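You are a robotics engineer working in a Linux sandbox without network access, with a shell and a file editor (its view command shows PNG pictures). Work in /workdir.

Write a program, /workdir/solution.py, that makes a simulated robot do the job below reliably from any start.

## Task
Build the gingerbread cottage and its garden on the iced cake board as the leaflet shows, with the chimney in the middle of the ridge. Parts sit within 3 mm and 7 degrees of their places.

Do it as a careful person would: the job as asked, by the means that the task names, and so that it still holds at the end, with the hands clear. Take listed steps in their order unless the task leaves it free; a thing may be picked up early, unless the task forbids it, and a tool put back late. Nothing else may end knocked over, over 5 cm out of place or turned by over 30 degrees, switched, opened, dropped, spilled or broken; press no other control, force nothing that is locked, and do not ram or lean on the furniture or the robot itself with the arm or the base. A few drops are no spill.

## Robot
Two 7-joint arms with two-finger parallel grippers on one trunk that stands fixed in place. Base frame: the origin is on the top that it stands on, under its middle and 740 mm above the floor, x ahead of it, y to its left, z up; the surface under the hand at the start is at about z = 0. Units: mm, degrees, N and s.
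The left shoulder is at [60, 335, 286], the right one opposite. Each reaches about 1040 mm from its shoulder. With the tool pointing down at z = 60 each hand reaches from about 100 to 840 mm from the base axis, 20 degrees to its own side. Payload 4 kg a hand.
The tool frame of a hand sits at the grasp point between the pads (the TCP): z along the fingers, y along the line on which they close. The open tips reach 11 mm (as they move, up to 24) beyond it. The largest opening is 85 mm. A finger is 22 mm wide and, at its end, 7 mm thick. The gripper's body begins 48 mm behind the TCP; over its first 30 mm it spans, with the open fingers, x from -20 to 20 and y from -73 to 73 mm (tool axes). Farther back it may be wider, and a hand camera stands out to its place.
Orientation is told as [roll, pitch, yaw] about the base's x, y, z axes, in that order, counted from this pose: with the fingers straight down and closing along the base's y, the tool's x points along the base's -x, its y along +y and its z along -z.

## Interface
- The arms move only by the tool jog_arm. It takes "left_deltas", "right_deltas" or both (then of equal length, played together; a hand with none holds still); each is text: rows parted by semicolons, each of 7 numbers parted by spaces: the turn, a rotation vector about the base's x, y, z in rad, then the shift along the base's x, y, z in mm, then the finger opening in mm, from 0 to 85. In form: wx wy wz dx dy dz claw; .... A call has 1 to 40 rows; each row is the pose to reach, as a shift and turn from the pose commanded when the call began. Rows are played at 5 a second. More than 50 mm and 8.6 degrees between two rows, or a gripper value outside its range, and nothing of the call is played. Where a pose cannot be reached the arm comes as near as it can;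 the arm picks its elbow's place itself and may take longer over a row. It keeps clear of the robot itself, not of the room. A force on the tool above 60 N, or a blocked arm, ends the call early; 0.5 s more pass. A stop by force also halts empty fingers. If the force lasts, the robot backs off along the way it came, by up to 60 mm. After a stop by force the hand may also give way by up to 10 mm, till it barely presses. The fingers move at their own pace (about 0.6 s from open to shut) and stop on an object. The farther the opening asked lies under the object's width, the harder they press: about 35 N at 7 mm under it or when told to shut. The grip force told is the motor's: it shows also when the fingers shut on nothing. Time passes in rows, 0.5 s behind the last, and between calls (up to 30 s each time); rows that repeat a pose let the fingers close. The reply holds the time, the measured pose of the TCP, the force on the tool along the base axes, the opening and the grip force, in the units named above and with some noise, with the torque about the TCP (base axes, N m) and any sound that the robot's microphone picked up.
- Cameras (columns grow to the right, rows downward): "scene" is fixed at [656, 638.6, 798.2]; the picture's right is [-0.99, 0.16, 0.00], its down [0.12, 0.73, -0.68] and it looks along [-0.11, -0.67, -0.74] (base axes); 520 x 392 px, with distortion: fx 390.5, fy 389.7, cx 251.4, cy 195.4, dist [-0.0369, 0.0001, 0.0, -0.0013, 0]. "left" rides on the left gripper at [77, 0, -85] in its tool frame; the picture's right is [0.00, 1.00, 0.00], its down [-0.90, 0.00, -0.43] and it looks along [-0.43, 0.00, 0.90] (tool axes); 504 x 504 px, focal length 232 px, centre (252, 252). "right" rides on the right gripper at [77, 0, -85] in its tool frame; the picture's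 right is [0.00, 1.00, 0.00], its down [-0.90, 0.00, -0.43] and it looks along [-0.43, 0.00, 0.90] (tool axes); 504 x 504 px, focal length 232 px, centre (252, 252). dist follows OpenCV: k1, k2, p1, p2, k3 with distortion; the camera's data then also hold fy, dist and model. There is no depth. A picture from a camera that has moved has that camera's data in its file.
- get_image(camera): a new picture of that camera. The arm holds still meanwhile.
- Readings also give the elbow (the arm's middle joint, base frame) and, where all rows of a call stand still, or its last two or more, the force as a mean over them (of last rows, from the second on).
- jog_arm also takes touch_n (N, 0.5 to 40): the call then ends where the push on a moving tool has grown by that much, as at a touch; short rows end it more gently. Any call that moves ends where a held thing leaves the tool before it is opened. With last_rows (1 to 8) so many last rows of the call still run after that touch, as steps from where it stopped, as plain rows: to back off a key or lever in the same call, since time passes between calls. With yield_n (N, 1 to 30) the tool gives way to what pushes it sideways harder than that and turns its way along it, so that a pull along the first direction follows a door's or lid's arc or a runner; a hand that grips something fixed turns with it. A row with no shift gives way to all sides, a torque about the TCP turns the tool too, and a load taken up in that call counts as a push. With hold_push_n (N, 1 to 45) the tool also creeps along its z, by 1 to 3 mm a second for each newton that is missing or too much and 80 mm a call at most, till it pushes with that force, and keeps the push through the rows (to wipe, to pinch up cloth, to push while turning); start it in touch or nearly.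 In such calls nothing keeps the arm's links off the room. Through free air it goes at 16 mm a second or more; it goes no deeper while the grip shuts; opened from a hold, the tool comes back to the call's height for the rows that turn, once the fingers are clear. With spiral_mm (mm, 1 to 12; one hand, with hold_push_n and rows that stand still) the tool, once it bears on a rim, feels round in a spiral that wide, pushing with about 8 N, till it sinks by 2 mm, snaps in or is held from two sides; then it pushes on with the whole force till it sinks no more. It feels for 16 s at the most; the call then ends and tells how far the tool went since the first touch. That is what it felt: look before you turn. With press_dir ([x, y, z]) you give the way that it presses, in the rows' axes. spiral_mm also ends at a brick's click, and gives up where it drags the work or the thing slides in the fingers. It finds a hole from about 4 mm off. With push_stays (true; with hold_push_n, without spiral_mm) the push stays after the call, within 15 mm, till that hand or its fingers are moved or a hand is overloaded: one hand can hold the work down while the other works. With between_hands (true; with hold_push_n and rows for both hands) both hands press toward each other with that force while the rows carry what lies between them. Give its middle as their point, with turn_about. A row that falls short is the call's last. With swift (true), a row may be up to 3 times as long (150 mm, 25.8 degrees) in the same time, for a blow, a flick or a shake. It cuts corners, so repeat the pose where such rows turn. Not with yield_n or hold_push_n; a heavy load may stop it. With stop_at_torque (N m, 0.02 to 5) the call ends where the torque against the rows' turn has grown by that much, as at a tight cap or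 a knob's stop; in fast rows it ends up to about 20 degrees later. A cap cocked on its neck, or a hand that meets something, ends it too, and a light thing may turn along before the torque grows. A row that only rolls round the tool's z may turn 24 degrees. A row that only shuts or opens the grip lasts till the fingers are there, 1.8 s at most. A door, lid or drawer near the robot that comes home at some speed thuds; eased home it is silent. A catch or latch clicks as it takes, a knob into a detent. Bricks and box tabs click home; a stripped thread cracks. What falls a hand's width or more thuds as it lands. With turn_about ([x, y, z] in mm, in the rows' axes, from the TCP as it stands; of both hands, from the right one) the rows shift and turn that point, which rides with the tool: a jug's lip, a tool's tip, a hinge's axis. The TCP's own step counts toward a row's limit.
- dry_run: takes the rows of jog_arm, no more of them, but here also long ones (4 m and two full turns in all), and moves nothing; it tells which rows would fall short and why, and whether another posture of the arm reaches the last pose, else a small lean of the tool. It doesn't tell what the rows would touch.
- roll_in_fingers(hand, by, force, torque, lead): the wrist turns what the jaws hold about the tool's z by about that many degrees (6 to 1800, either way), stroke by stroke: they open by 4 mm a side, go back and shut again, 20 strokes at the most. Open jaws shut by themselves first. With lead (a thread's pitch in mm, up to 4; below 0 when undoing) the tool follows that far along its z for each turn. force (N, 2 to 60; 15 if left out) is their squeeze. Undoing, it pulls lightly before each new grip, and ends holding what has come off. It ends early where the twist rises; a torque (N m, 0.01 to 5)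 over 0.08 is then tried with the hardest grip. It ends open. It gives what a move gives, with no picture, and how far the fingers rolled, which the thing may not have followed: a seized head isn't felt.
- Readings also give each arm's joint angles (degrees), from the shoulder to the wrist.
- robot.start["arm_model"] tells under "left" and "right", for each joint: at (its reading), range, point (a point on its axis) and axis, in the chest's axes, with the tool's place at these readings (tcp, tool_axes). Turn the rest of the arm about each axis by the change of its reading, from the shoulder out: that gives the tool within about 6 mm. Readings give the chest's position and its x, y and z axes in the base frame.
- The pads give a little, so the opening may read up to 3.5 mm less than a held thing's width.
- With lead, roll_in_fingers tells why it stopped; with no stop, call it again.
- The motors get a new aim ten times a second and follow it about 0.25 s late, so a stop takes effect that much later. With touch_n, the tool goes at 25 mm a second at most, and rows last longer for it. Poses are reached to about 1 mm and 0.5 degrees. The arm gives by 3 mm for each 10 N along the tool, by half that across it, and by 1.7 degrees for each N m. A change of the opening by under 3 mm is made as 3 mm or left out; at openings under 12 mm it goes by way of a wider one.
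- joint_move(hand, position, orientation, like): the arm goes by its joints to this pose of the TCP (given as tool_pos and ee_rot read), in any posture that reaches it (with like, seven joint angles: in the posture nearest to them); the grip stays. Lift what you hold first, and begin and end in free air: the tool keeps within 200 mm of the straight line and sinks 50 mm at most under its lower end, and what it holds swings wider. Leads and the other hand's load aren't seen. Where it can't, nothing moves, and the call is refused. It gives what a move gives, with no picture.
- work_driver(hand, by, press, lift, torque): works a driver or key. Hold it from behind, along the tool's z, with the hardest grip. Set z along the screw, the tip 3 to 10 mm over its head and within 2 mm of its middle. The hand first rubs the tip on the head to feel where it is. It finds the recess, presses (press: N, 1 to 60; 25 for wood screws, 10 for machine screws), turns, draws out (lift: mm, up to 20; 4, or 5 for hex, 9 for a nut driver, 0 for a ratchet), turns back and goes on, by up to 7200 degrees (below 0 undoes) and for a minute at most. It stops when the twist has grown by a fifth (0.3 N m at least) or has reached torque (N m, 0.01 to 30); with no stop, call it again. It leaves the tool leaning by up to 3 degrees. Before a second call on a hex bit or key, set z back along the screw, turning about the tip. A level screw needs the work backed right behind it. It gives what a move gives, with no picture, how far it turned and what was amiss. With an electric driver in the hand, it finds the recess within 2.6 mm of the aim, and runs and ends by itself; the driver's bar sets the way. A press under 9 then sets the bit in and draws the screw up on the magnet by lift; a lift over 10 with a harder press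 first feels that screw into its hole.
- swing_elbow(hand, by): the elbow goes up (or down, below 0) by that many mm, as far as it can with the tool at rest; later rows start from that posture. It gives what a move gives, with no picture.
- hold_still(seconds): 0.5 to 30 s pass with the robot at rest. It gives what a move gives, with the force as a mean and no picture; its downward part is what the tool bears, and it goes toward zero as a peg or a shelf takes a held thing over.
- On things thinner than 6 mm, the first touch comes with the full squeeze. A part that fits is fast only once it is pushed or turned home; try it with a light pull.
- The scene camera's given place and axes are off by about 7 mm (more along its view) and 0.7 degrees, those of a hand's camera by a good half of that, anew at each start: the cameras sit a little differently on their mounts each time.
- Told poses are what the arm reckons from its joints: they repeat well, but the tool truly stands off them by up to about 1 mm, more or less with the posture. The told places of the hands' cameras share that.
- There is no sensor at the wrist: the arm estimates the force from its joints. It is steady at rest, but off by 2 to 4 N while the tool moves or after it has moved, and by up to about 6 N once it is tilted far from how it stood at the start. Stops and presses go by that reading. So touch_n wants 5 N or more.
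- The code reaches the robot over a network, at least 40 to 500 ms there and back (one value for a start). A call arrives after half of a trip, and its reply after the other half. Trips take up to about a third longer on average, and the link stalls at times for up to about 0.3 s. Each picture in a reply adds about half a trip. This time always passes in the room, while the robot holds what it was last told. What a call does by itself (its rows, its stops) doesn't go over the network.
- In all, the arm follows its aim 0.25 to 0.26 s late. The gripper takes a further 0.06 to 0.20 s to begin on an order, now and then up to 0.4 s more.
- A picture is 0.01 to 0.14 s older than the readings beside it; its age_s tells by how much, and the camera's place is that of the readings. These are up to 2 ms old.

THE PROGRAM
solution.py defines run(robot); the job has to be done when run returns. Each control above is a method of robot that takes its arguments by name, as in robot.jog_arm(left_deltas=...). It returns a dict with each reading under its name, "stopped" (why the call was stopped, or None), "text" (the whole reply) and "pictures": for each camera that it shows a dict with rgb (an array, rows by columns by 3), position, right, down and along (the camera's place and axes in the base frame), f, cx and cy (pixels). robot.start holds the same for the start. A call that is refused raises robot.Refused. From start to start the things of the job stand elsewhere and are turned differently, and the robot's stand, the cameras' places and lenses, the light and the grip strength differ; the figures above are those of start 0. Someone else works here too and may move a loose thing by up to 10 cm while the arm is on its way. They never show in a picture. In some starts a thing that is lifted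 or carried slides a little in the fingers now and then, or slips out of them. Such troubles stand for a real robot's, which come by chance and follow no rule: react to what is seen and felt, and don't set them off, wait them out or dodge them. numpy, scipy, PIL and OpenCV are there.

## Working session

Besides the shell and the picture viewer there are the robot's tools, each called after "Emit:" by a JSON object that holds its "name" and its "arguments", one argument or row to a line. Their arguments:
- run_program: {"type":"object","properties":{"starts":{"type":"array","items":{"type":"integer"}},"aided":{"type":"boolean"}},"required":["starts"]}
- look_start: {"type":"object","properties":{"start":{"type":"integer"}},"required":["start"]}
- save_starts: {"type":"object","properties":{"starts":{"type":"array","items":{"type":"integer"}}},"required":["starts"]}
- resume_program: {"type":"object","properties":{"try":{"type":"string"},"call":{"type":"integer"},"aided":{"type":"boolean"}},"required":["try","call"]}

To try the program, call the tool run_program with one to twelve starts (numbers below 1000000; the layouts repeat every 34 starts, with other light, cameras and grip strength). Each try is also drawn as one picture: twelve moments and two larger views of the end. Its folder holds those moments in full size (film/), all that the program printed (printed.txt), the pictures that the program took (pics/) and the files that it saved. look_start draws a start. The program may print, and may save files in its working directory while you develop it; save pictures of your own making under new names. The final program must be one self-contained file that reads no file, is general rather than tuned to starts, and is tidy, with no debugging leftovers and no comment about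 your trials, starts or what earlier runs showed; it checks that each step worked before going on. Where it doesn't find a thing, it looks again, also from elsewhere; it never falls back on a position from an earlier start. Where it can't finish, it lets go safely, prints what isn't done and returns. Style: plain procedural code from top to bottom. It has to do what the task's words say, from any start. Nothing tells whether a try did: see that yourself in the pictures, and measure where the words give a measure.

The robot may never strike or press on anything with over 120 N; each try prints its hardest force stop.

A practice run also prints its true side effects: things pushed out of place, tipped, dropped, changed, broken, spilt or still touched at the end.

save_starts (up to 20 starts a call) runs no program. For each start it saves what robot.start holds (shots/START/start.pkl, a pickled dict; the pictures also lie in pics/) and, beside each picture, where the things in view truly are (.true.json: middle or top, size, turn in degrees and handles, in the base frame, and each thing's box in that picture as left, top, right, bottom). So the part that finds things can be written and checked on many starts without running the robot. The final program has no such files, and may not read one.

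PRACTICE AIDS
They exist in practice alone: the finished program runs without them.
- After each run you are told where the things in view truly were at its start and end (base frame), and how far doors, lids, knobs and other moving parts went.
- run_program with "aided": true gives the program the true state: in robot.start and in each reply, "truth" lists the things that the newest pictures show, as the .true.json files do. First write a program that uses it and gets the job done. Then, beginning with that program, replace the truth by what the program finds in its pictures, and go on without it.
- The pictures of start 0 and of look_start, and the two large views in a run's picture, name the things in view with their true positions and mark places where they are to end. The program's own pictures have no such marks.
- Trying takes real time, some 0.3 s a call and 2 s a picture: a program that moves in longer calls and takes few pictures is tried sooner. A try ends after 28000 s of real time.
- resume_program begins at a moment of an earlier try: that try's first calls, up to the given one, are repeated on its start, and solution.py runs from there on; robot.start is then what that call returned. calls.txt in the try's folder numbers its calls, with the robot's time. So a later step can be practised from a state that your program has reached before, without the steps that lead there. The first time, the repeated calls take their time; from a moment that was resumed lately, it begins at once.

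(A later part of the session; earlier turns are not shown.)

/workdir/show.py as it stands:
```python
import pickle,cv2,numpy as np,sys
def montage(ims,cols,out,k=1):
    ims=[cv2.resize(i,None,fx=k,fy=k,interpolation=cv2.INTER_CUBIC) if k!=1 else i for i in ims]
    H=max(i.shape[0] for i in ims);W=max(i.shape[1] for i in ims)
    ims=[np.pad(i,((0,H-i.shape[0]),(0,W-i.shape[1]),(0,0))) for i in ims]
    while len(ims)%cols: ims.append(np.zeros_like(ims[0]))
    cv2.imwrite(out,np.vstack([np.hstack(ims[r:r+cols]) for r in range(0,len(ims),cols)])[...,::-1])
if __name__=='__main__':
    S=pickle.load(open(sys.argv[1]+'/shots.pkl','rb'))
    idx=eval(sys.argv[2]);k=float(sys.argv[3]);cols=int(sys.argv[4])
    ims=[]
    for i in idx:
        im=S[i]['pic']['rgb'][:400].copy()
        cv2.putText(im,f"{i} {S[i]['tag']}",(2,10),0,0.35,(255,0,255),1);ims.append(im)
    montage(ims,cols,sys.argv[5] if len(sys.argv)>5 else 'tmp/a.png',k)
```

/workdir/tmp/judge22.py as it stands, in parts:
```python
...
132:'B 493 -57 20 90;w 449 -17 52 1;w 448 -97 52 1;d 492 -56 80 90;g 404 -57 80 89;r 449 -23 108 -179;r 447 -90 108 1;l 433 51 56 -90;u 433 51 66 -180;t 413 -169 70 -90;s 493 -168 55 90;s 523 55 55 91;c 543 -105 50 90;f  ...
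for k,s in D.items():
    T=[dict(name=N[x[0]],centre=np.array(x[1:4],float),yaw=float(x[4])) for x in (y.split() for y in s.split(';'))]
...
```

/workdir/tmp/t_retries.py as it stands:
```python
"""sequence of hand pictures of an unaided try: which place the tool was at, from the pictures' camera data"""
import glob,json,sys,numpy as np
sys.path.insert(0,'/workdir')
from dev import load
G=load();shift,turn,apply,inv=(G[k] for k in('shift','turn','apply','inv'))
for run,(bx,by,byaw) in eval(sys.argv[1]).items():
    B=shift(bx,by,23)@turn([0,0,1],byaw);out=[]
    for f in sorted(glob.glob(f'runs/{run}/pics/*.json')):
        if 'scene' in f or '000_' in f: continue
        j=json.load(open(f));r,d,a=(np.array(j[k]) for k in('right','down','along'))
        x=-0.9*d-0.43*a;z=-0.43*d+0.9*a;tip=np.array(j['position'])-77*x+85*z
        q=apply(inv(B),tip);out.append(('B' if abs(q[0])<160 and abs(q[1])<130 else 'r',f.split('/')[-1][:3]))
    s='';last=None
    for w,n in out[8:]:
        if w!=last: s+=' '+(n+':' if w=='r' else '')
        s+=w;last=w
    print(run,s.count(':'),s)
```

Emit:
{"name": "run_program", "arguments": {
  "starts": [157,159,160,161,162,163,164,168,169,177,179,187],
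  "aided": false
}}

```text
start 157: the program ran to its end; ended at 749 s after 339 calls; force stops 0; side effects: none; picture: runs/025_start157/film.png
truly, at the start (base frame, mm): iced cake board middle [501.0, -82.0, 20.0], turned 89.0 degrees; gingerbread side wall middle [502.0, -327.0, 38.0], turned 89.0 degrees; gingerbread side wall middle [510.0, 163.0, 38.0], turned 89.0 degrees; gingerbread door gable middle [372.0, -325.0, 66.0], turned 89.0 degrees; gingerbread window gable middle [380.0, 165.0, 66.0], turned 89.0 degrees; gingerbread roof slab middle [437.0, -326.0, 53.0], turned 89.0 degrees; gingerbread roof slab middle [445.0, 164.0, 53.0], turned 89.0 degrees; gingerbread lower tree half middle [574.0, 132.0, 42.0], turned 89.0 degrees; gingerbread upper tree half middle [576.0, 227.0, 52.0], turned 89.0 degrees; gingerbread tall sunflower middle [565.0, -428.0, 56.0], turned 89.0 degrees; gingerbread short sunflower middle [567.0, -358.0, 41.0], turned 89.0 degrees; gingerbread short sunflower middle [568.0, -288.0, 41.0], turned 89.0 degrees; gingerbread cat middle [631.0, -404.0, 36.0], turned 89.0 degrees; gingerbread fence middle [632.0, -309.0, 25.0], turned 89.0 degrees; gingerbread fence middle [639.0, 141.0, 25.0], turned 89.0 degrees; gingerbread chimney middle [670.0, 321.0, 29.0], turned -29.0 degrees
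truly, at the end (base frame, mm): iced cake board middle [501.0, -82.0, 20.0], turned 89.0 degrees; gingerbread side wall middle [457.0, -42.0, 52.0], turned -1.0 degrees; gingerbread side wall middle [455.0, -122.0, 52.0], turned 179.0 degrees; gingerbread door gable middle [500.0, -83.0, 80.0], turned 89.0 degrees; gingerbread window gable middle [412.0, -81.0, 80.0], turned 89.0 degrees; gingerbread roof slab middle [457.0, -48.0, 108.0], turned 179.0 degrees; gingerbread roof slab middle [456.0, -116.0, 108.0], turned -1.0 degrees; gingerbread lower tree half middle [443.0, 26.0, 56.0], turned -91.0 degrees; gingerbread upper tree half middle [442.0, 26.0, 66.0], turned 179.0 degrees; gingerbread tall sunflower middle [420.0, -193.0, 70.0], turned -91.0 degrees; gingerbread short sunflower middle [499.0, -194.0, 55.0], turned 89.0 degrees; gingerbread short sunflower middle [533.0, 29.0, 55.0], turned 89.0 degrees; gingerbread cat middle [550.0, -131.0, 50.0], turned 89.0 degrees; gingerbread fence middle [598.0, -169.0, 39.0], turned 89.0 degrees; gingerbread fence middle [600.0, 1.0, 39.0], turned 89.0 degrees; gingerbread chimney middle [456.0, -82.0, 155.0], turned -91.0 degrees

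start 159: the program ran to its end; ended at 713 s after 341 calls; force stops 0; side effects: none; picture: runs/025_start159/film.png
truly, at the start (base frame, mm): iced cake board middle [504.0, 21.0, 20.0], turned 89.0 degrees; gingerbread side wall middle [504.0, -224.0, 38.0], turned 89.0 degrees; gingerbread side wall middle [514.0, 266.0, 38.0], turned 89.0 degrees; gingerbread door gable middle [374.0, -222.0, 66.0], turned 89.0 degrees; gingerbread window gable middle [384.0, 268.0, 66.0], turned 89.0 degrees; gingerbread roof slab middle [439.0, -223.0, 53.0], turned 89.0 degrees; gingerbread roof slab middle [449.0, 267.0, 53.0], turned 89.0 degrees; gingerbread lower tree half middle [578.0, 234.0, 42.0], turned 89.0 degrees; gingerbread upper tree half middle [580.0, 329.0, 52.0], turned 89.0 degrees; gingerbread tall sunflower middle [567.0, -325.0, 56.0], turned 89.0 degrees; gingerbread short sunflower middle [569.0, -255.0, 41.0], turned 89.0 degrees; gingerbread short sunflower middle [570.0, -185.0, 41.0], turned 89.0 degrees; gingerbread cat middle [633.0, -302.0, 36.0], turned 89.0 degrees; gingerbread fence middle [635.0, -207.0, 25.0], turned 89.0 degrees; gingerbread fence middle [644.0, 243.0, 25.0], turned 89.0 degrees; gingerbread chimney middle [651.0, 422.0, 29.0], turned -2.0 degrees
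truly, at the end (base frame, mm): iced cake board middle [504.0, 21.0, 20.0], turned 89.0 degrees; gingerbread side wall middle [460.0, 62.0, 52.0], turned 0.0 degrees; gingerbread side wall middle [458.0, -18.0, 52.0], turned 180.0 degrees; gingerbread door gable middle [504.0, 22.0, 80.0], turned 89.0 degrees; gingerbread window gable middle [415.0, 21.0, 80.0], turned 89.0 degrees; gingerbread roof slab middle [461.0, 56.0, 108.0], turned -180.0 degrees; gingerbread roof slab middle [458.0, -12.0, 108.0], turned 0.0 degrees; gingerbread lower tree half middle [447.0, 130.0, 56.0], turned -91.0 degrees; gingerbread upper tree half middle [447.0, 130.0, 66.0], turned 179.0 degrees; gingerbread tall sunflower middle [422.0, -90.0, 70.0], turned 88.0 degrees; gingerbread short sunflower middle [502.0, -91.0, 55.0], turned 89.0 degrees; gingerbread short sunflower middle [536.0, 133.0, 55.0], turned -91.0 degrees; gingerbread cat middle [554.0, -28.0, 50.0], turned 89.0 degrees; gingerbread fence middle [600.0, -66.0, 39.0], turned 89.0 degrees; gingerbread fence middle [604.0, 104.0, 39.0], turned 89.0 degrees; gingerbread chimney middle [461.0, 22.0, 155.0], turned -90.0 degrees

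start 160: the program ran to its end; ended at 910 s after 446 calls; force stops 0; side effects: none; picture: runs/025_start160/film.png
truly, at the start (base frame, mm): iced cake board middle [509.0, -52.0, 20.0], turned 89.0 degrees; gingerbread side wall middle [509.0, -297.0, 38.0], turned 89.0 degrees; gingerbread side wall middle [519.0, 193.0, 38.0], turned 89.0 degrees; gingerbread door gable middle [379.0, -294.0, 66.0], turned 89.0 degrees; gingerbread window gable middle [389.0, 196.0, 66.0], turned 89.0 degrees; gingerbread roof slab middle [444.0, -296.0, 53.0], turned 89.0 degrees; gingerbread roof slab middle [454.0, 194.0, 53.0], turned 89.0 degrees; gingerbread lower tree half middle [583.0, 162.0, 42.0], turned 89.0 degrees; gingerbread upper tree half middle [585.0, 257.0, 52.0], turned 89.0 degrees; gingerbread tall sunflower middle [572.0, -398.0, 56.0], turned 89.0 degrees; gingerbread short sunflower middle [574.0, -328.0, 41.0], turned 89.0 degrees; gingerbread short sunflower middle [575.0, -258.0, 41.0], turned 89.0 degrees; gingerbread cat middle [638.0, -374.0, 36.0], turned 89.0 degrees; gingerbread fence middle [640.0, -279.0, 25.0], turned 89.0 degrees; gingerbread fence middle [648.0, 171.0, 25.0], turned 89.0 degrees; gingerbread chimney middle [614.0, 396.0, 16.0], turned 118.0 degrees
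truly, at the end (base frame, mm): iced cake board middle [509.0, -52.0, 20.0], turned 89.0 degrees; gingerbread side wall middle [465.0, -11.0, 52.0], turned -1.0 degrees; gingerbread side wall middle [463.0, -91.0, 52.0], turned 179.0 degrees; gingerbread door gable middle [509.0, -51.0, 80.0], turned 89.0 degrees; gingerbread window gable middle [421.0, -50.0, 80.0], turned 88.0 degrees; gingerbread roof slab middle [465.0, -17.0, 108.0], turned 179.0 degrees; gingerbread roof slab middle [464.0, -85.0, 108.0], turned -1.0 degrees; gingerbread lower tree half middle [451.0, 57.0, 56.0], turned -91.0 degrees; gingerbread upper tree half middle [452.0, 58.0, 66.0], turned 179.0 degrees; gingerbread tall sunflower middle [428.0, -162.0, 70.0], turned -91.0 degrees; gingerbread short sunflower middle [507.0, -164.0, 55.0], turned 89.0 degrees; gingerbread short sunflower middle [542.0, 59.0, 55.0], turned 89.0 degrees; gingerbread cat middle [558.0, -101.0, 50.0], turned 89.0 degrees; gingerbread fence middle [606.0, -139.0, 39.0], turned 89.0 degrees; gingerbread fence middle [608.0, 31.0, 39.0], turned 89.0 degrees; gingerbread chimney middle [465.0, -51.0, 155.0], turned -91.0 degrees

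start 161: the program ran to its end; ended at 749 s after 391 calls; force stops 0; side effects: none; picture: runs/025_start161/film.png
truly, at the start (base frame, mm): iced cake board middle [492.0, -67.0, 20.0], turned 90.0 degrees; gingerbread side wall middle [497.0, -312.0, 38.0], turned 90.0 degrees; gingerbread side wall middle [498.0, 178.0, 38.0], turned 90.0 degrees; gingerbread door gable middle [367.0, -312.0, 66.0], turned 90.0 degrees; gingerbread window gable middle [368.0, 178.0, 66.0], turned 90.0 degrees; gingerbread roof slab middle [432.0, -312.0, 53.0], turned 90.0 degrees; gingerbread roof slab middle [433.0, 178.0, 53.0], turned 90.0 degrees; gingerbread lower tree half middle [563.0, 148.0, 42.0], turned 90.0 degrees; gingerbread upper tree half middle [563.0, 243.0, 52.0], turned 90.0 degrees; gingerbread tall sunflower middle [562.0, -412.0, 56.0], turned 90.0 degrees; gingerbread short sunflower middle [562.0, -342.0, 41.0], turned 90.0 degrees; gingerbread short sunflower middle [562.0, -272.0, 41.0], turned 90.0 degrees; gingerbread cat middle [627.0, -387.0, 36.0], turned 90.0 degrees; gingerbread fence middle [627.0, -292.0, 25.0], turned 90.0 degrees; gingerbread fence middle [628.0, 158.0, 25.0], turned 90.0 degrees; gingerbread chimney middle [649.0, -4.0, 29.0], turned -51.0 degrees
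truly, at the end (base frame, mm): iced cake board middle [492.0, -67.0, 20.0], turned 90.0 degrees; gingerbread side wall middle [448.0, -26.0, 52.0], turned 0.0 degrees; gingerbread side wall middle [447.0, -106.0, 52.0], turned -180.0 degrees; gingerbread door gable middle [491.0, -66.0, 80.0], turned 90.0 degrees; gingerbread window gable middle [404.0, -67.0, 80.0], turned 90.0 degrees; gingerbread roof slab middle [448.0, -33.0, 108.0], turned -180.0 degrees; gingerbread roof slab middle [448.0, -101.0, 108.0], turned 0.0 degrees; gingerbread lower tree half middle [433.0, 42.0, 56.0], turned -90.0 degrees; gingerbread upper tree half middle [433.0, 41.0, 66.0], turned 180.0 degrees; gingerbread tall sunflower middle [413.0, -179.0, 70.0], turned -90.0 degrees; gingerbread short sunflower middle [492.0, -179.0, 55.0], turned 90.0 degrees; gingerbread short sunflower middle [523.0, 46.0, 55.0], turned 90.0 degrees; gingerbread cat middle [543.0, -115.0, 50.0], turned 90.0 degrees; gingerbread fence middle [590.0, -152.0, 39.0], turned 90.0 degrees; gingerbread fence middle [591.0, 17.0, 39.0], turned 90.0 degrees; gingerbread chimney middle [448.0, -67.0, 155.0], turned 90.0 degrees

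start 162: the program ran to its end; ended at 723 s after 381 calls; force stops 0; side effects: none; picture: runs/025_start162/film.png
truly, at the start (base frame, mm): iced cake board middle [510.0, 27.0, 20.0], turned 89.0 degrees; gingerbread side wall middle [509.0, -218.0, 38.0], turned 89.0 degrees; gingerbread side wall middle [521.0, 272.0, 38.0], turned 89.0 degrees; gingerbread door gable middle [379.0, -215.0, 66.0], turned 89.0 degrees; gingerbread window gable middle [391.0, 275.0, 66.0], turned 89.0 degrees; gingerbread roof slab middle [444.0, -216.0, 53.0], turned 89.0 degrees; gingerbread roof slab middle [456.0, 273.0, 53.0], turned 89.0 degrees; gingerbread lower tree half middle [585.0, 240.0, 42.0], turned 89.0 degrees; gingerbread upper tree half middle [587.0, 335.0, 52.0], turned 89.0 degrees; gingerbread tall sunflower middle [572.0, -319.0, 56.0], turned 89.0 degrees; gingerbread short sunflower middle [574.0, -249.0, 41.0], turned 89.0 degrees; gingerbread short sunflower middle [575.0, -179.0, 41.0], turned 89.0 degrees; gingerbread cat middle [637.0, -296.0, 36.0], turned 89.0 degrees; gingerbread fence middle [640.0, -201.0, 25.0], turned 89.0 degrees; gingerbread fence middle [650.0, 249.0, 25.0], turned 89.0 degrees; gingerbread chimney middle [684.0, 157.0, 29.0], turned -55.0 degrees
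truly, at the end (base frame, mm): iced cake board middle [510.0, 27.0, 20.0], turned 89.0 degrees; gingerbread side wall middle [466.0, 68.0, 52.0], turned -1.0 degrees; gingerbread side wall middle [465.0, -12.0, 52.0], turned 179.0 degrees; gingerbread door gable middle [509.0, 28.0, 80.0], turned 89.0 degrees; gingerbread window gable middle [421.0, 28.0, 80.0], turned 89.0 degrees; gingerbread roof slab middle [467.0, 62.0, 108.0], turned 180.0 degrees; gingerbread roof slab middle [464.0, -6.0, 108.0], turned 0.0 degrees; gingerbread lower tree half middle [453.0, 136.0, 56.0], turned -91.0 degrees; gingerbread upper tree half middle [453.0, 136.0, 66.0], turned 179.0 degrees; gingerbread tall sunflower middle [428.0, -82.0, 70.0], turned -91.0 degrees; gingerbread short sunflower middle [508.0, -85.0, 55.0], turned 89.0 degrees; gingerbread short sunflower middle [543.0, 139.0, 55.0], turned -91.0 degrees; gingerbread cat middle [559.0, -22.0, 50.0], turned 89.0 degrees; gingerbread fence middle [607.0, -60.0, 39.0], turned 89.0 degrees; gingerbread fence middle [610.0, 110.0, 39.0], turned 89.0 degrees; gingerbread chimney middle [466.0, 28.0, 155.0], turned -90.0 degrees

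start 163: the program ran to its end; ended at 670 s after 349 calls; force stops 0; side effects: none; picture: runs/025_start163/film.png
truly, at the start (base frame, mm): iced cake board middle [506.0, 16.0, 20.0], turned 90.0 degrees; gingerbread side wall middle [513.0, -229.0, 38.0], turned 90.0 degrees; gingerbread side wall middle [509.0, 261.0, 38.0], turned 90.0 degrees; gingerbread door gable middle [383.0, -229.0, 66.0], turned 90.0 degrees; gingerbread window gable middle [379.0, 261.0, 66.0], turned 90.0 degrees; gingerbread roof slab middle [448.0, -229.0, 53.0], turned 90.0 degrees; gingerbread roof slab middle [444.0, 261.0, 53.0], turned 90.0 degrees; gingerbread lower tree half middle [574.0, 232.0, 42.0], turned 90.0 degrees; gingerbread upper tree half middle [574.0, 327.0, 52.0], turned 90.0 degrees; gingerbread tall sunflower middle [579.0, -328.0, 56.0], turned 90.0 degrees; gingerbread short sunflower middle [578.0, -258.0, 41.0], turned 90.0 degrees; gingerbread short sunflower middle [578.0, -188.0, 41.0], turned 90.0 degrees; gingerbread cat middle [643.0, -303.0, 36.0], turned 90.0 degrees; gingerbread fence middle [643.0, -208.0, 25.0], turned 90.0 degrees; gingerbread fence middle [639.0, 242.0, 25.0], turned 90.0 degrees; gingerbread chimney middle [668.0, 57.0, 29.0], turned -8.0 degrees
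truly, at the end (base frame, mm): iced cake board middle [506.0, 16.0, 20.0], turned 90.0 degrees; gingerbread side wall middle [461.0, 56.0, 52.0], turned 1.0 degrees; gingerbread side wall middle [461.0, -24.0, 52.0], turned -179.0 degrees; gingerbread door gable middle [505.0, 17.0, 80.0], turned 90.0 degrees; gingerbread window gable middle [417.0, 15.0, 80.0], turned 90.0 degrees; gingerbread roof slab middle [461.0, 50.0, 108.0], turned -179.0 degrees; gingerbread roof slab middle [461.0, -18.0, 108.0], turned 1.0 degrees; gingerbread lower tree half middle [446.0, 124.0, 56.0], turned -90.0 degrees; gingerbread upper tree half middle [446.0, 124.0, 66.0], turned -179.0 degrees; gingerbread tall sunflower middle [427.0, -96.0, 70.0], turned -89.0 degrees; gingerbread short sunflower middle [507.0, -96.0, 55.0], turned 90.0 degrees; gingerbread short sunflower middle [535.0, 128.0, 55.0], turned -89.0 degrees; gingerbread cat middle [557.0, -31.0, 50.0], turned 91.0 degrees; gingerbread fence middle [605.0, -68.0, 39.0], turned 90.0 degrees; gingerbread fence middle [603.0, 102.0, 39.0], turned 90.0 degrees; gingerbread chimney middle [461.0, 16.0, 155.0], turned -89.0 degrees

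start 164: the program ran to its end; ended at 902 s after 390 calls; force stops 0; side effects: none; picture: runs/025_start164/film.png
truly, at the start (base frame, mm): iced cake board middle [538.0, -44.0, 20.0], turned -171.0 degrees; gingerbread side wall middle [508.0, -299.0, 38.0], turned 90.0 degrees; gingerbread side wall middle [508.0, 191.0, 38.0], turned 90.0 degrees; gingerbread door gable middle [378.0, -299.0, 66.0], turned 90.0 degrees; gingerbread window gable middle [378.0, 191.0, 66.0], turned 90.0 degrees; gingerbread roof slab middle [443.0, -299.0, 53.0], turned 90.0 degrees; gingerbread roof slab middle [443.0, 191.0, 53.0], turned 90.0 degrees; gingerbread lower tree half middle [573.0, 161.0, 42.0], turned 90.0 degrees; gingerbread upper tree half middle [573.0, 256.0, 52.0], turned 90.0 degrees; gingerbread tall sunflower middle [573.0, -399.0, 56.0], turned 90.0 degrees; gingerbread short sunflower middle [573.0, -329.0, 41.0], turned 90.0 degrees; gingerbread short sunflower middle [573.0, -259.0, 41.0], turned 90.0 degrees; gingerbread cat middle [638.0, -374.0, 36.0], turned 90.0 degrees; gingerbread fence middle [638.0, -279.0, 25.0], turned 90.0 degrees; gingerbread fence middle [638.0, 171.0, 25.0], turned 90.0 degrees; gingerbread chimney middle [680.0, 394.0, 16.0], turned 80.0 degrees
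truly, at the end (base frame, mm): iced cake board middle [538.0, -44.0, 20.0], turned -171.0 degrees; gingerbread side wall middle [505.0, -95.0, 52.0], turned -81.0 degrees; gingerbread side wall middle [584.0, -83.0, 52.0], turned 99.0 degrees; gingerbread door gable middle [538.0, -45.0, 80.0], turned 9.0 degrees; gingerbread window gable middle [551.0, -133.0, 80.0], turned 9.0 degrees; gingerbread roof slab middle [511.0, -94.0, 108.0], turned -82.0 degrees; gingerbread roof slab middle [578.0, -84.0, 108.0], turned 98.0 degrees; gingerbread lower tree half middle [441.0, -121.0, 56.0], turned 9.0 degrees; gingerbread upper tree half middle [440.0, -121.0, 66.0], turned 99.0 degrees; gingerbread tall sunflower middle [661.0, -106.0, 70.0], turned -172.0 degrees; gingerbread short sunflower middle [648.0, -27.0, 55.0], turned -171.0 degrees; gingerbread short sunflower middle [422.0, -32.0, 55.0], turned -171.0 degrees; gingerbread cat middle [577.0, 13.0, 50.0], turned -171.0 degrees; gingerbread fence middle [606.0, 65.0, 39.0], turned -171.0 degrees; gingerbread fence middle [439.0, 40.0, 39.0], turned -171.0 degrees; gingerbread chimney middle [545.0, -89.0, 155.0], turned 8.0 degrees

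start 168: the program ran to its end; ended at 783 s after 367 calls; force stops 0; side effects: none; picture: runs/025_start168/film.png
truly, at the start (base frame, mm): iced cake board middle [510.0, -72.0, 20.0], turned 91.0 degrees; gingerbread side wall middle [520.0, -317.0, 38.0], turned 91.0 degrees; gingerbread side wall middle [510.0, 173.0, 38.0], turned 91.0 degrees; gingerbread door gable middle [390.0, -320.0, 66.0], turned 91.0 degrees; gingerbread window gable middle [380.0, 170.0, 66.0], turned 91.0 degrees; gingerbread roof slab middle [455.0, -319.0, 53.0], turned 91.0 degrees; gingerbread roof slab middle [445.0, 171.0, 53.0], turned 91.0 degrees; gingerbread lower tree half middle [576.0, 144.0, 42.0], turned 91.0 degrees; gingerbread upper tree half middle [573.0, 239.0, 52.0], turned 91.0 degrees; gingerbread tall sunflower middle [588.0, -416.0, 56.0], turned 91.0 degrees; gingerbread short sunflower middle [586.0, -346.0, 41.0], turned 91.0 degrees; gingerbread short sunflower middle [585.0, -276.0, 41.0], turned 91.0 degrees; gingerbread cat middle [652.0, -389.0, 36.0], turned 91.0 degrees; gingerbread fence middle [650.0, -294.0, 25.0], turned 91.0 degrees; gingerbread fence middle [640.0, 156.0, 25.0], turned 91.0 degrees; gingerbread chimney middle [609.0, 311.0, 29.0], turned 142.0 degrees
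truly, at the end (base frame, mm): iced cake board middle [510.0, -72.0, 20.0], turned 91.0 degrees; gingerbread side wall middle [465.0, -34.0, 52.0], turned 1.0 degrees; gingerbread side wall middle [467.0, -114.0, 52.0], turned -179.0 degrees; gingerbread door gable middle [510.0, -73.0, 80.0], turned 91.0 degrees; gingerbread window gable middle [421.0, -75.0, 80.0], turned 91.0 degrees; gingerbread roof slab middle [465.0, -40.0, 108.0], turned -179.0 degrees; gingerbread roof slab middle [466.0, -108.0, 108.0], turned 1.0 degrees; gingerbread lower tree half middle [449.0, 34.0, 56.0], turned -89.0 degrees; gingerbread upper tree half middle [449.0, 35.0, 66.0], turned -179.0 degrees; gingerbread tall sunflower middle [433.0, -186.0, 70.0], turned -88.0 degrees; gingerbread short sunflower middle [513.0, -184.0, 55.0], turned 92.0 degrees; gingerbread short sunflower middle [538.0, 41.0, 55.0], turned 92.0 degrees; gingerbread cat middle [561.0, -120.0, 50.0], turned 92.0 degrees; gingerbread fence middle [611.0, -155.0, 39.0], turned 91.0 degrees; gingerbread fence middle [606.0, 15.0, 39.0], turned 91.0 degrees; gingerbread chimney middle [466.0, -74.0, 155.0], turned 91.0 degrees

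start 169: the program ran to its end; ended at 703 s after 341 calls; force stops 0; side effects: none; picture: runs/025_start169/film.png
truly, at the start (base frame, mm): iced cake board middle [452.0, 31.0, 20.0], turned 89.0 degrees; gingerbread side wall middle [454.0, -214.0, 38.0], turned 89.0 degrees; gingerbread side wall middle [460.0, 276.0, 38.0], turned 89.0 degrees; gingerbread door gable middle [324.0, -213.0, 66.0], turned 89.0 degrees; gingerbread window gable middle [330.0, 277.0, 66.0], turned 89.0 degrees; gingerbread roof slab middle [389.0, -214.0, 53.0], turned 89.0 degrees; gingerbread roof slab middle [395.0, 276.0, 53.0], turned 89.0 degrees; gingerbread lower tree half middle [525.0, 245.0, 42.0], turned 89.0 degrees; gingerbread upper tree half middle [526.0, 340.0, 52.0], turned 89.0 degrees; gingerbread tall sunflower middle [518.0, -315.0, 56.0], turned 89.0 degrees; gingerbread short sunflower middle [519.0, -245.0, 41.0], turned 89.0 degrees; gingerbread short sunflower middle [520.0, -175.0, 41.0], turned 89.0 degrees; gingerbread cat middle [583.0, -291.0, 36.0], turned 89.0 degrees; gingerbread fence middle [585.0, -196.0, 25.0], turned 89.0 degrees; gingerbread fence middle [590.0, 254.0, 25.0], turned 89.0 degrees; gingerbread chimney middle [626.0, 206.0, 29.0], turned 154.0 degrees
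truly, at the end (base frame, mm): iced cake board middle [452.0, 31.0, 20.0], turned 89.0 degrees; gingerbread side wall middle [408.0, 71.0, 52.0], turned 179.0 degrees; gingerbread side wall middle [407.0, -9.0, 52.0], turned 179.0 degrees; gingerbread door gable middle [452.0, 31.0, 80.0], turned 89.0 degrees; gingerbread window gable middle [364.0, 32.0, 80.0], turned 89.0 degrees; gingerbread roof slab middle [408.0, 65.0, 108.0], turned 179.0 degrees; gingerbread roof slab middle [407.0, -2.0, 108.0], turned -1.0 degrees; gingerbread lower tree half middle [394.0, 140.0, 56.0], turned -91.0 degrees; gingerbread upper tree half middle [394.0, 140.0, 66.0], turned 180.0 degrees; gingerbread tall sunflower middle [371.0, -80.0, 70.0], turned 89.0 degrees; gingerbread short sunflower middle [451.0, -81.0, 55.0], turned 89.0 degrees; gingerbread short sunflower middle [484.0, 143.0, 55.0], turned -91.0 degrees; gingerbread cat middle [502.0, -18.0, 50.0], turned 89.0 degrees; gingerbread fence middle [550.0, -55.0, 39.0], turned 89.0 degrees; gingerbread fence middle [552.0, 115.0, 39.0], turned 89.0 degrees; gingerbread chimney middle [408.0, 32.0, 155.0], turned 89.0 degrees

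start 177: the program ran to its end; ended at 811 s after 375 calls; force stops 0; side effects: none; picture: runs/025_start177/film.png
truly, at the start (base frame, mm): iced cake board middle [496.0, 35.0, 20.0], turned 90.0 degrees; gingerbread side wall middle [501.0, -210.0, 38.0], turned 90.0 degrees; gingerbread side wall middle [501.0, 280.0, 38.0], turned 90.0 degrees; gingerbread door gable middle [371.0, -210.0, 66.0], turned 90.0 degrees; gingerbread window gable middle [371.0, 280.0, 66.0], turned 90.0 degrees; gingerbread roof slab middle [436.0, -210.0, 53.0], turned 90.0 degrees; gingerbread roof slab middle [436.0, 280.0, 53.0], turned 90.0 degrees; gingerbread lower tree half middle [566.0, 250.0, 42.0], turned 90.0 degrees; gingerbread upper tree half middle [566.0, 345.0, 52.0], turned 90.0 degrees; gingerbread tall sunflower middle [566.0, -310.0, 56.0], turned 90.0 degrees; gingerbread short sunflower middle [566.0, -240.0, 41.0], turned 90.0 degrees; gingerbread short sunflower middle [566.0, -170.0, 41.0], turned 90.0 degrees; gingerbread cat middle [631.0, -285.0, 36.0], turned 90.0 degrees; gingerbread fence middle [631.0, -190.0, 25.0], turned 90.0 degrees; gingerbread fence middle [631.0, 260.0, 25.0], turned 90.0 degrees; gingerbread chimney middle [704.0, 84.0, 16.0], turned 40.0 degrees
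truly, at the end (base frame, mm): iced cake board middle [496.0, 35.0, 20.0], turned 90.0 degrees; gingerbread side wall middle [451.0, 75.0, 52.0], turned 0.0 degrees; gingerbread side wall middle [450.0, -5.0, 52.0], turned -180.0 degrees; gingerbread door gable middle [495.0, 35.0, 80.0], turned 89.0 degrees; gingerbread window gable middle [407.0, 34.0, 80.0], turned 89.0 degrees; gingerbread roof slab middle [452.0, 68.0, 108.0], turned -180.0 degrees; gingerbread roof slab middle [450.0, 0.0, 108.0], turned 0.0 degrees; gingerbread upper tree half middle [437.0, 143.0, 66.0], turned -180.0 degrees; gingerbread tall sunflower middle [416.0, -77.0, 70.0], turned 90.0 degrees; gingerbread short sunflower middle [496.0, -77.0, 55.0], turned 90.0 degrees; gingerbread short sunflower middle [526.0, 147.0, 55.0], turned -90.0 degrees; gingerbread cat middle [546.0, -13.0, 50.0], turned 90.0 degrees; gingerbread fence middle [594.0, -50.0, 39.0], turned 90.0 degrees; gingerbread fence middle [594.0, 120.0, 39.0], turned 90.0 degrees; gingerbread chimney middle [451.0, 34.0, 155.0], turned -90.0 degrees; sponge middle [365.0, 705.0, 156.0]

start 179: the program ran to its end; ended at 838 s after 416 calls; force stops 0; side effects: none; picture: runs/025_start179/film.png
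truly, at the start (base frame, mm): iced cake board middle [494.0, -56.0, 20.0], turned 90.0 degrees; gingerbread side wall middle [498.0, -301.0, 38.0], turned 90.0 degrees; gingerbread side wall middle [500.0, 189.0, 38.0], turned 90.0 degrees; gingerbread door gable middle [368.0, -301.0, 66.0], turned 90.0 degrees; gingerbread window gable middle [370.0, 189.0, 66.0], turned 90.0 degrees; gingerbread roof slab middle [433.0, -301.0, 53.0], turned 90.0 degrees; gingerbread roof slab middle [435.0, 189.0, 53.0], turned 90.0 degrees; gingerbread lower tree half middle [565.0, 158.0, 42.0], turned 90.0 degrees; gingerbread upper tree half middle [565.0, 253.0, 52.0], turned 90.0 degrees; gingerbread tall sunflower middle [563.0, -402.0, 56.0], turned 90.0 degrees; gingerbread short sunflower middle [563.0, -332.0, 41.0], turned 90.0 degrees; gingerbread short sunflower middle [563.0, -262.0, 41.0], turned 90.0 degrees; gingerbread cat middle [628.0, -377.0, 36.0], turned 90.0 degrees; gingerbread fence middle [628.0, -282.0, 25.0], turned 90.0 degrees; gingerbread fence middle [630.0, 168.0, 25.0], turned 90.0 degrees; gingerbread chimney middle [297.0, 221.0, 16.0], turned 10.0 degrees
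truly, at the end (base frame, mm): iced cake board middle [494.0, -56.0, 20.0], turned 90.0 degrees; gingerbread side wall middle [448.0, -17.0, 52.0], turned 0.0 degrees; gingerbread side wall middle [449.0, -97.0, 52.0], turned 0.0 degrees; gingerbread door gable middle [493.0, -57.0, 80.0], turned 90.0 degrees; gingerbread window gable middle [405.0, -57.0, 80.0], turned 90.0 degrees; gingerbread roof slab middle [449.0, -23.0, 108.0], turned 180.0 degrees; gingerbread roof slab middle [448.0, -91.0, 108.0], turned 0.0 degrees; gingerbread lower tree half middle [435.0, 51.0, 56.0], turned -90.0 degrees; gingerbread upper tree half middle [435.0, 51.0, 66.0], turned 180.0 degrees; gingerbread tall sunflower middle [414.0, -169.0, 70.0], turned -90.0 degrees; gingerbread short sunflower middle [493.0, -168.0, 55.0], turned 90.0 degrees; gingerbread short sunflower middle [524.0, 56.0, 55.0], turned 90.0 degrees; gingerbread cat middle [544.0, -105.0, 50.0], turned 90.0 degrees; gingerbread fence middle [592.0, -142.0, 39.0], turned 90.0 degrees; gingerbread fence middle [592.0, 28.0, 39.0], turned 90.0 degrees; gingerbread chimney middle [449.0, -57.0, 155.0], turned 90.0 degrees

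start 187: the program ran to its end; ended at 816 s after 383 calls; force stops 0; side effects: none; picture: runs/025_start187/film.png
truly, at the start (base frame, mm): iced cake board middle [497.0, 111.0, 20.0], turned 91.0 degrees; gingerbread side wall middle [504.0, -134.0, 38.0], turned 91.0 degrees; gingerbread side wall middle [499.0, 356.0, 38.0], turned 91.0 degrees; gingerbread door gable middle [374.0, -136.0, 66.0], turned 91.0 degrees; gingerbread window gable middle [369.0, 354.0, 66.0], turned 91.0 degrees; gingerbread roof slab middle [439.0, -135.0, 53.0], turned 91.0 degrees; gingerbread roof slab middle [434.0, 355.0, 53.0], turned 91.0 degrees; gingerbread lower tree half middle [564.0, 326.0, 42.0], turned 91.0 degrees; gingerbread upper tree half middle [563.0, 421.0, 52.0], turned 91.0 degrees; gingerbread tall sunflower middle [571.0, -233.0, 56.0], turned 91.0 degrees; gingerbread short sunflower middle [570.0, -164.0, 41.0], turned 91.0 degrees; gingerbread short sunflower middle [569.0, -94.0, 41.0], turned 91.0 degrees; gingerbread cat middle [635.0, -208.0, 36.0], turned 91.0 degrees; gingerbread fence middle [634.0, -113.0, 25.0], turned 91.0 degrees; gingerbread fence middle [629.0, 337.0, 25.0], turned 91.0 degrees; gingerbread chimney middle [704.0, 289.0, 16.0], turned -148.0 degrees
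truly, at the end (base frame, mm): iced cake board middle [497.0, 111.0, 20.0], turned 91.0 degrees; gingerbread side wall middle [450.0, 150.0, 52.0], turned 1.0 degrees; gingerbread side wall middle [452.0, 70.0, 52.0], turned -179.0 degrees; gingerbread door gable middle [495.0, 111.0, 80.0], turned 92.0 degrees; gingerbread window gable middle [407.0, 110.0, 80.0], turned 91.0 degrees; gingerbread roof slab middle [450.0, 144.0, 108.0], turned -179.0 degrees; gingerbread roof slab middle [452.0, 77.0, 108.0], turned 1.0 degrees; gingerbread lower tree half middle [436.0, 218.0, 56.0], turned -89.0 degrees; gingerbread upper tree half middle [436.0, 218.0, 66.0], turned -179.0 degrees; gingerbread tall sunflower middle [419.0, -1.0, 70.0], turned 91.0 degrees; gingerbread short sunflower middle [498.0, -1.0, 55.0], turned 91.0 degrees; gingerbread short sunflower middle [525.0, 223.0, 55.0], turned -89.0 degrees; gingerbread cat middle [548.0, 63.0, 50.0], turned 90.0 degrees; gingerbread fence middle [596.0, 27.0, 39.0], turned 91.0 degrees; gingerbread fence middle [594.0, 198.0, 39.0], turned 91.0 degrees; gingerbread chimney middle [452.0, 110.0, 155.0], turned 91.0 degrees
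```

```bash
cd /workdir && python3 - <<'E'
s=open('tmp/judge22.py').read()
head=s[:s.index('D={')]
tail=s[s.index('for k,s in D.items()'):].replace('022_','025_')
D='''D={
157:'B 501 -82 20 89;w 457 -42 52 -1;w 455 -122 52 179;d 500 -83 80 89;g 412 -81 80 89;r 457 -48 108 179;r 456 -116 108 -1;l 443 26 56 -91;u 442 26 66 179;t 420 -193 70 -91;s 499 -194 55 89;s 533 29 55 89;c 550 -131 50 89;f 598 -169 39 89;f 600 1 39 89;h 456 -82 155 -91',
159:'B 504 21 20 89;w 460 62 52 0;w 458 -18 52 180;d 504 22 80 89;g 415 21 80 89;r 461 56 108 -180;r 458 -12 108 0;l 447 130 56 -91;u 447 130 66 179;t 422 -90 70 88;s 502 -91 55 89;s 536 133 55 -91;c 554 -28 50 89;f 600 -66 39 89;f 604 104 39 89;h 461 22 155 -90',
160:'B 509 -52 20 89;w 465 -11 52 -1;w 463 -91 52 179;d 509 -51 80 89;g 421 -50 80 88;r 465 -17 108 179;r 464 -85 108 -1;l 451 57 56 -91;u 452 58 66 179;t 428 -162 70 -91;s 507 -164 55 89;s 542 59 55 89;c 558 -101 50 89;f 606 -139 39 89;f 608 31 39 89;h 465 -51 155 -91',
161:'B 492 -67 20 90;w 448 -26 52 0;w 447 -106 52 -180;d 491 -66 80 90;g 404 -67 80 90;r 448 -33 108 -180;r 448 -101 108 0;l 433 42 56 -90;u 433 41 66 180;t 413 -179 70 -90;s 492 -179 55 90;s 523 46 55 90;c 543 -115 50 90;f 590 -152 39 90;f 591 17 39 90;h 448 -67 155 90',
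162:'B 510 27 20 89;w 466 68 52 -1;w 465 -12 52 179;d 509 28 80 89;g 421 28 80 89;r 467 62 108 180;r 464 -6 108 0;l 453 136 56 -91;u 453 136 66 179;t 428 -82 70 -91;s 508 -85 55 89;s 543 139 55 -91;c 559 -22 50 89;f 607 -60 39 89;f 610 110 39 89;h 466 28 155 -90',
163:'B 506 16 20 90;w 461 56 52 1;w 461 -24 52 -179;d 505 17 80 90;g 417 15 80 90;r 461 50 108 -179;r 461 -18 108 1;l 446 124 56 -90;u 446 124 66 -179;t 427 -96 70 -89;s 507 -96 55 90;s 535 128 55 -89;c 557 -31 50 91;f 605 -68 39 90;f 603 102 39 90;h 461 16 155 -89',
164:'B 538 -44 20 -171;w 505 -95 52 -81;w 584 -83 52 99;d 538 -45 80 9;g 551 -133 80 9;r 511 -94 108 -82;r 578 -84 108 98;l 441 -121 56 9;u 440 -121 66 99;t 661 -106 70 -172;s 648 -27 55 -171;s 422 -32 55 -171;c 577 13 50 -171;f 606 65 39 -171;f 439 40 39 -171;h 545 -89 155 8',
168:'B 510 -72 20 91;w 465 -34 52 1;w 467 -114 52 -179;d 510 -73 80 91;g 421 -75 80 91;r 465 -40 108 -179;r 466 -108 108 1;l 449 34 56 -89;u 449 35 66 -179;t 433 -186 70 -88;s 513 -184 55 92;s 538 41 55 92;c 561 -120 50 92;f 611 -155 39 91;f 606 15 39 91;h 466 -74 155 91',
169:'B 452 31 20 89;w 408 71 52 179;w 407 -9 52 179;d 452 31 80 89;g 364 32 80 89;r 408 65 108 179;r 407 -2 108 -1;l 394 140 56 -91;u 394 140 66 180;t 371 -80 70 89;s 451 -81 55 89;s 484 143 55 -91;c 502 -18 50 89;f 550 -55 39 89;f 552 115 39 89;h 408 32 155 89',
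177:'B 496 35 20 90;w 451 75 52 0;w 450 -5 52 -180;d 495 35 80 89;g 407 34 80 89;r 452 68 108 -180;r 450 0 108 0;u 437 143 66 -180;t 416 -77 70 90;s 496 -77 55 90;s 526 147 55 -90;c 546 -13 50 90;f 594 -50 39 90;f 594 120 39 90;h 451 34 155 -90',
179:'B 494 -56 20 90;w 448 -17 52 0;w 449 -97 52 0;d 493 -57 80 90;g 405 -57 80 90;r 449 -23 108 180;r 448 -91 108 0;l 435 51 56 -90;u 435 51 66 180;t 414 -169 70 -90;s 493 -168 55 90;s 524 56 55 90;c 544 -105 50 90;f 592 -142 39 90;f 592 28 39 90;h 449 -57 155 90',
187:'B 497 111 20 91;w 450 150 52 1;w 452 70 52 -179;d 495 111 80 92;g 407 110 80 91;r 450 144 108 -179;r 452 77 108 1;l 436 218 56 -89;u 436 218 66 -179;t 419 -1 70 91;s 498 -1 55 91;s 525 223 55 -89;c 548 63 50 90;f 596 27 39 91;f 594 198 39 91;h 452 110 155 91'}
'''
open('tmp/judge25.py','w').write(head+D+tail)
E
python3 tmp/judge25.py
python3 tmp/t_retries.py "{'025_start157':(501,-82,89),'025_start159':(504,21,89),'025_start160':(509,-52,89),'025_start161':(492,-67,90),'025_start162':(510,27,89),'025_start163':(506,16,90),'025_start164':(538,-44,-171),'025_start168':(510,-72,91),'025_start169':(452,31,89),'025_start177':(496,35,90),'025_start179':(494,-56,90),'025_start187':(497,111,91)}"
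python3 - <<'E'
import glob
for f in sorted(glob.glob('/workdir/runs/025_start*/calls.txt')):
    L=[l.split() for l in open(f) if l[0].isdigit()]
    t=[float(x[1]) for x in L];out=[];n=0
    for i in range(1,len(L)):
        if L[i][3]=='jog_arm' and t[i]-t[i-1]<1.75: n+=1
        else:
            if n>=11: out.append((L[i][0],n))
            n=0
    print(f.split('/')[3],out)
E
cmp solution.py tmp/solution_final_025.py && echo same
```

```text
157 OK  | worst 1.4 mm (upper tree half), yaw 0, tilt 0 | printed: ''
159 OK  | worst 2.1 mm (chimney), yaw 1, tilt 0 | printed: ''
160 OK  | worst 1.5 mm (upper tree half), yaw 1, tilt 0 | printed: ''
161 OK  | worst 1.4 mm (short sunflower), yaw 0, tilt 0 | printed: ''
162 OK  | worst 1.6 mm (tall sunflower), yaw 1, tilt 0 | printed: ''
163 OK  | worst 1.5 mm (cat), yaw 1, tilt 0 | printed: ''
164 OK  | worst 1.4 mm (window gable), yaw 1, tilt 0 | printed: ''
168 OK  | worst 1.8 mm (wall), yaw 1, tilt 0 | printed: ''
169 OK  | worst 1.7 mm (fence), yaw 1, tilt 0 | printed: ''
177 BAD lower tree half: unseen  | worst 1.6 mm (roof slab), yaw 1, tilt 0 | printed: ''
179 OK  | worst 1.6 mm (roof slab), yaw 0, tilt 0 | printed: ''
187 OK  | worst 1.4 mm (roof slab), yaw 1, tilt 0 | printed: ''
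025_start157 16  042:rrr BBB 071:rr BBB 092:rr BBBBB 121:rr BBBBB 146:rr BBBB 176:rr BBBB 200:rrrr BBB 226:rr BB 246:rrr BBBB 267:rrr BB 287:rrr BBB 310:rr BBB 327:rr BBB 348:rr BBB 371:rr BB 386:r
025_start159 16  042:rrr BBB 071:rr BBB 095:rr BBBBB 120:rr BBBBB 143:rr BBBB 168:rr BBBB 193:rrrr BBB 221:rr BB 241:rrr BBBB 263:rrr BB 282:rrr BBBB 312:r BBB 325:rr BBB 348:rr BB 367:rrr BB 386:r
025_start160 18  044:rrr BBB 079:rr BBB 111:rrrr BBB 138:rrrr BBB 164:rr BBBBB 189:rr BBBBB 222:rr BBBB 246:rr BBBB 270:rrrrrrrr BBB 333:rr BB 348:rrr BBBB 371:rrr BBB 393:rr BBB 409:rr BBB 426:rr BBB 453:rr BBB 482:rr BB 497:r
025_start161 17  042:rrr BBB 081:rr BBB 102:rr BBBBB 130:rr BBBBB 153:rr BBBB 179:rr BBBB 208:r BBB 231:r BBB 247:rr BB 273:rrr BBBB 294:rrr BB 318:rrr BBB 341:rr BBB 358:rr BBB 381:rr BB 406:rrr BB 435:r
025_start162 17  042:rrr BBB 082:rr BBB 108:rr BBBBB 133:rr BBBBB 160:rr BBBB 189:rr BBBB 214:r B 218:rrr BBB 250:rr BB 274:rrr BBBBB 300:rr BBB 317:rr BBBB 347:r BBB 362:rr BBB 387:rr BB 407:rrr BB 426:r
025_start163 17  041:rrr BBBBB 075:rr BBB 094:rr BBBBB 120:rr BBBBB 145:rr BBBB 174:rr BBBB 201:r BBB 218:r BBB 231:rr BBB 253:rr BBBB 272:rrr BB 292:rrr BBB 311:rr BBB 328:rr BBB 351:rr BBB 376:rr BB 391:r
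025_start164 16  044:rrr BBB 070:rr BBB 089:rr BBBBB 115:rr BBBBB 140:rr BBBB 165:rr BBBB 192:rrrrrrrrrr BBB 275:rr BB 292:rrr BBBB 315:rrr BB 335:rrr BBB 358:rr BBB 375:rr BBB 396:rr BB 415:rrr BB 438:r
025_start168 17  044:rrr BBB 071:rrrr BBB 101:rr BBB 122:rr BBBBB 150:rr BBBBB 174:rr BBBB 199:rr BBBB 223:rrrr BBB 253:rr BB 275:rrr BBBBB 301:rr BB 318:rrr BBB 337:rr BBB 354:rr BBB 377:rr BB 395:rrr BB 414:r
025_start169 16  042:rrr BBB 070:rr BBB 097:rr BBBBB 125:rr BBBBB 148:rr BBBB 175:rr BBBB 199:rrrr BBB 227:rr BBB 247:rr BBBB 266:rrr BB 285:rrr BBB 304:rr BBB 326:rr BBB 347:rr BBB 370:rr BB 384:r
025_start177 18  042:rrr BBB 067:rrrr BBB 097:rr BBB 118:rr BBBBB 143:rr BBBBB 166:rr BBBB 190:rr BBBB 214:r BBB 230:rrrrr BBB 265:rr BB 280:rrr BBBB 304:rrr BBB 325:rr BBB 342:rr BBB 363:rr BBB 384:rr BB 403:rrr BB 422:r
025_start179 16  043:rrr BBBBB 077:rr BBBB 100:rr BBBBB 126:rr BBBBB 148:rr BBBB 173:rr BBBBB 200:rrrrrrrrrrrr BBB 304:rr BBB 321:rr BBBB 340:rrr BBBB 364:rr BBB 380:rr BBB 397:rr BBB 422:rr BBB 447:rr BB 462:r
025_start187 17  039:rrr BBB 067:rr BBB 087:rr BBBBB 113:rr BBBBB 135:rr BBBB 163:rr BBB 182:rrrrrr BBBB 220:rrrrrrrr BBB 270:rr BB 286:rrr BBBB 309:rrr BBB 330:rr BBB 347:rr BBB 371:rr BBB 394:rr BB 412:rrr BB 431:r
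025_start157 []
025_start159 []
025_start160 [('75', 13), ('169', 11), ('247', 11), ('273', 11), ('416', 11)]
025_start161 [('49', 13), ('197', 13), ('225', 11), ('351', 11), ('379', 11)]
025_start162 [('49', 13), ('200', 12)]
025_start163 []
025_start164 [('188', 24)]
025_start168 []
025_start169 []
025_start177 []
025_start179 [('199', 25), ('234', 21)]
025_start187 []
same
```

```bash
cd /workdir && python3 - <<'E'
import cv2,glob,os
from show import montage
def names(r,a,b): return [f for f in sorted(glob.glob(f'runs/025_start{r}/pics/*.png')) if a<=int(os.path.basename(f)[:3])<=b]
def g(f):
    im=cv2.imread(f)[...,::-1].copy();im=cv2.resize(im[:420],None,fx=0.55,fy=0.55,interpolation=cv2.INTER_AREA);cv2.putText(im,f.split('/')[1][9:]+' '+os.path.basename(f)[:3],(4,14),0,0.5,(255,0,255),1);return im
L=names(177,270,303)[1:3]+names(177,270,303)[-1:]+names(187,168,216)[:9]+names(164,192,236)[:6]+names(179,200,280)[:6]
montage([g(f) for f in L],6,'tmp/m025.png')
E
```

```text
(no output)
```

View /workdir/tmp/m025.png

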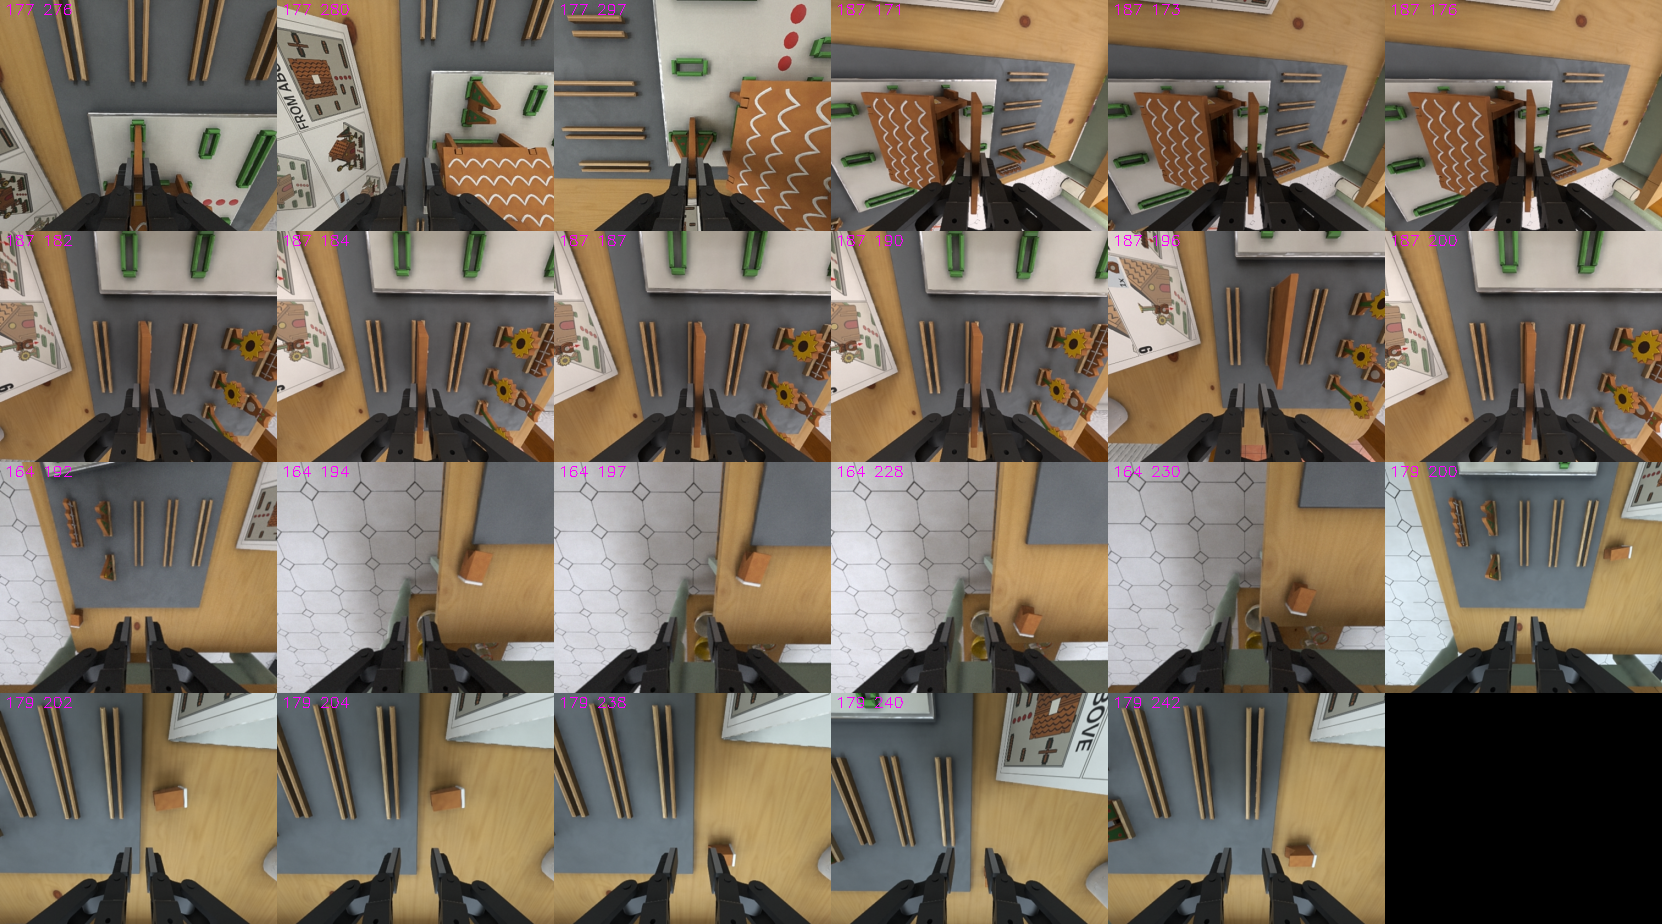

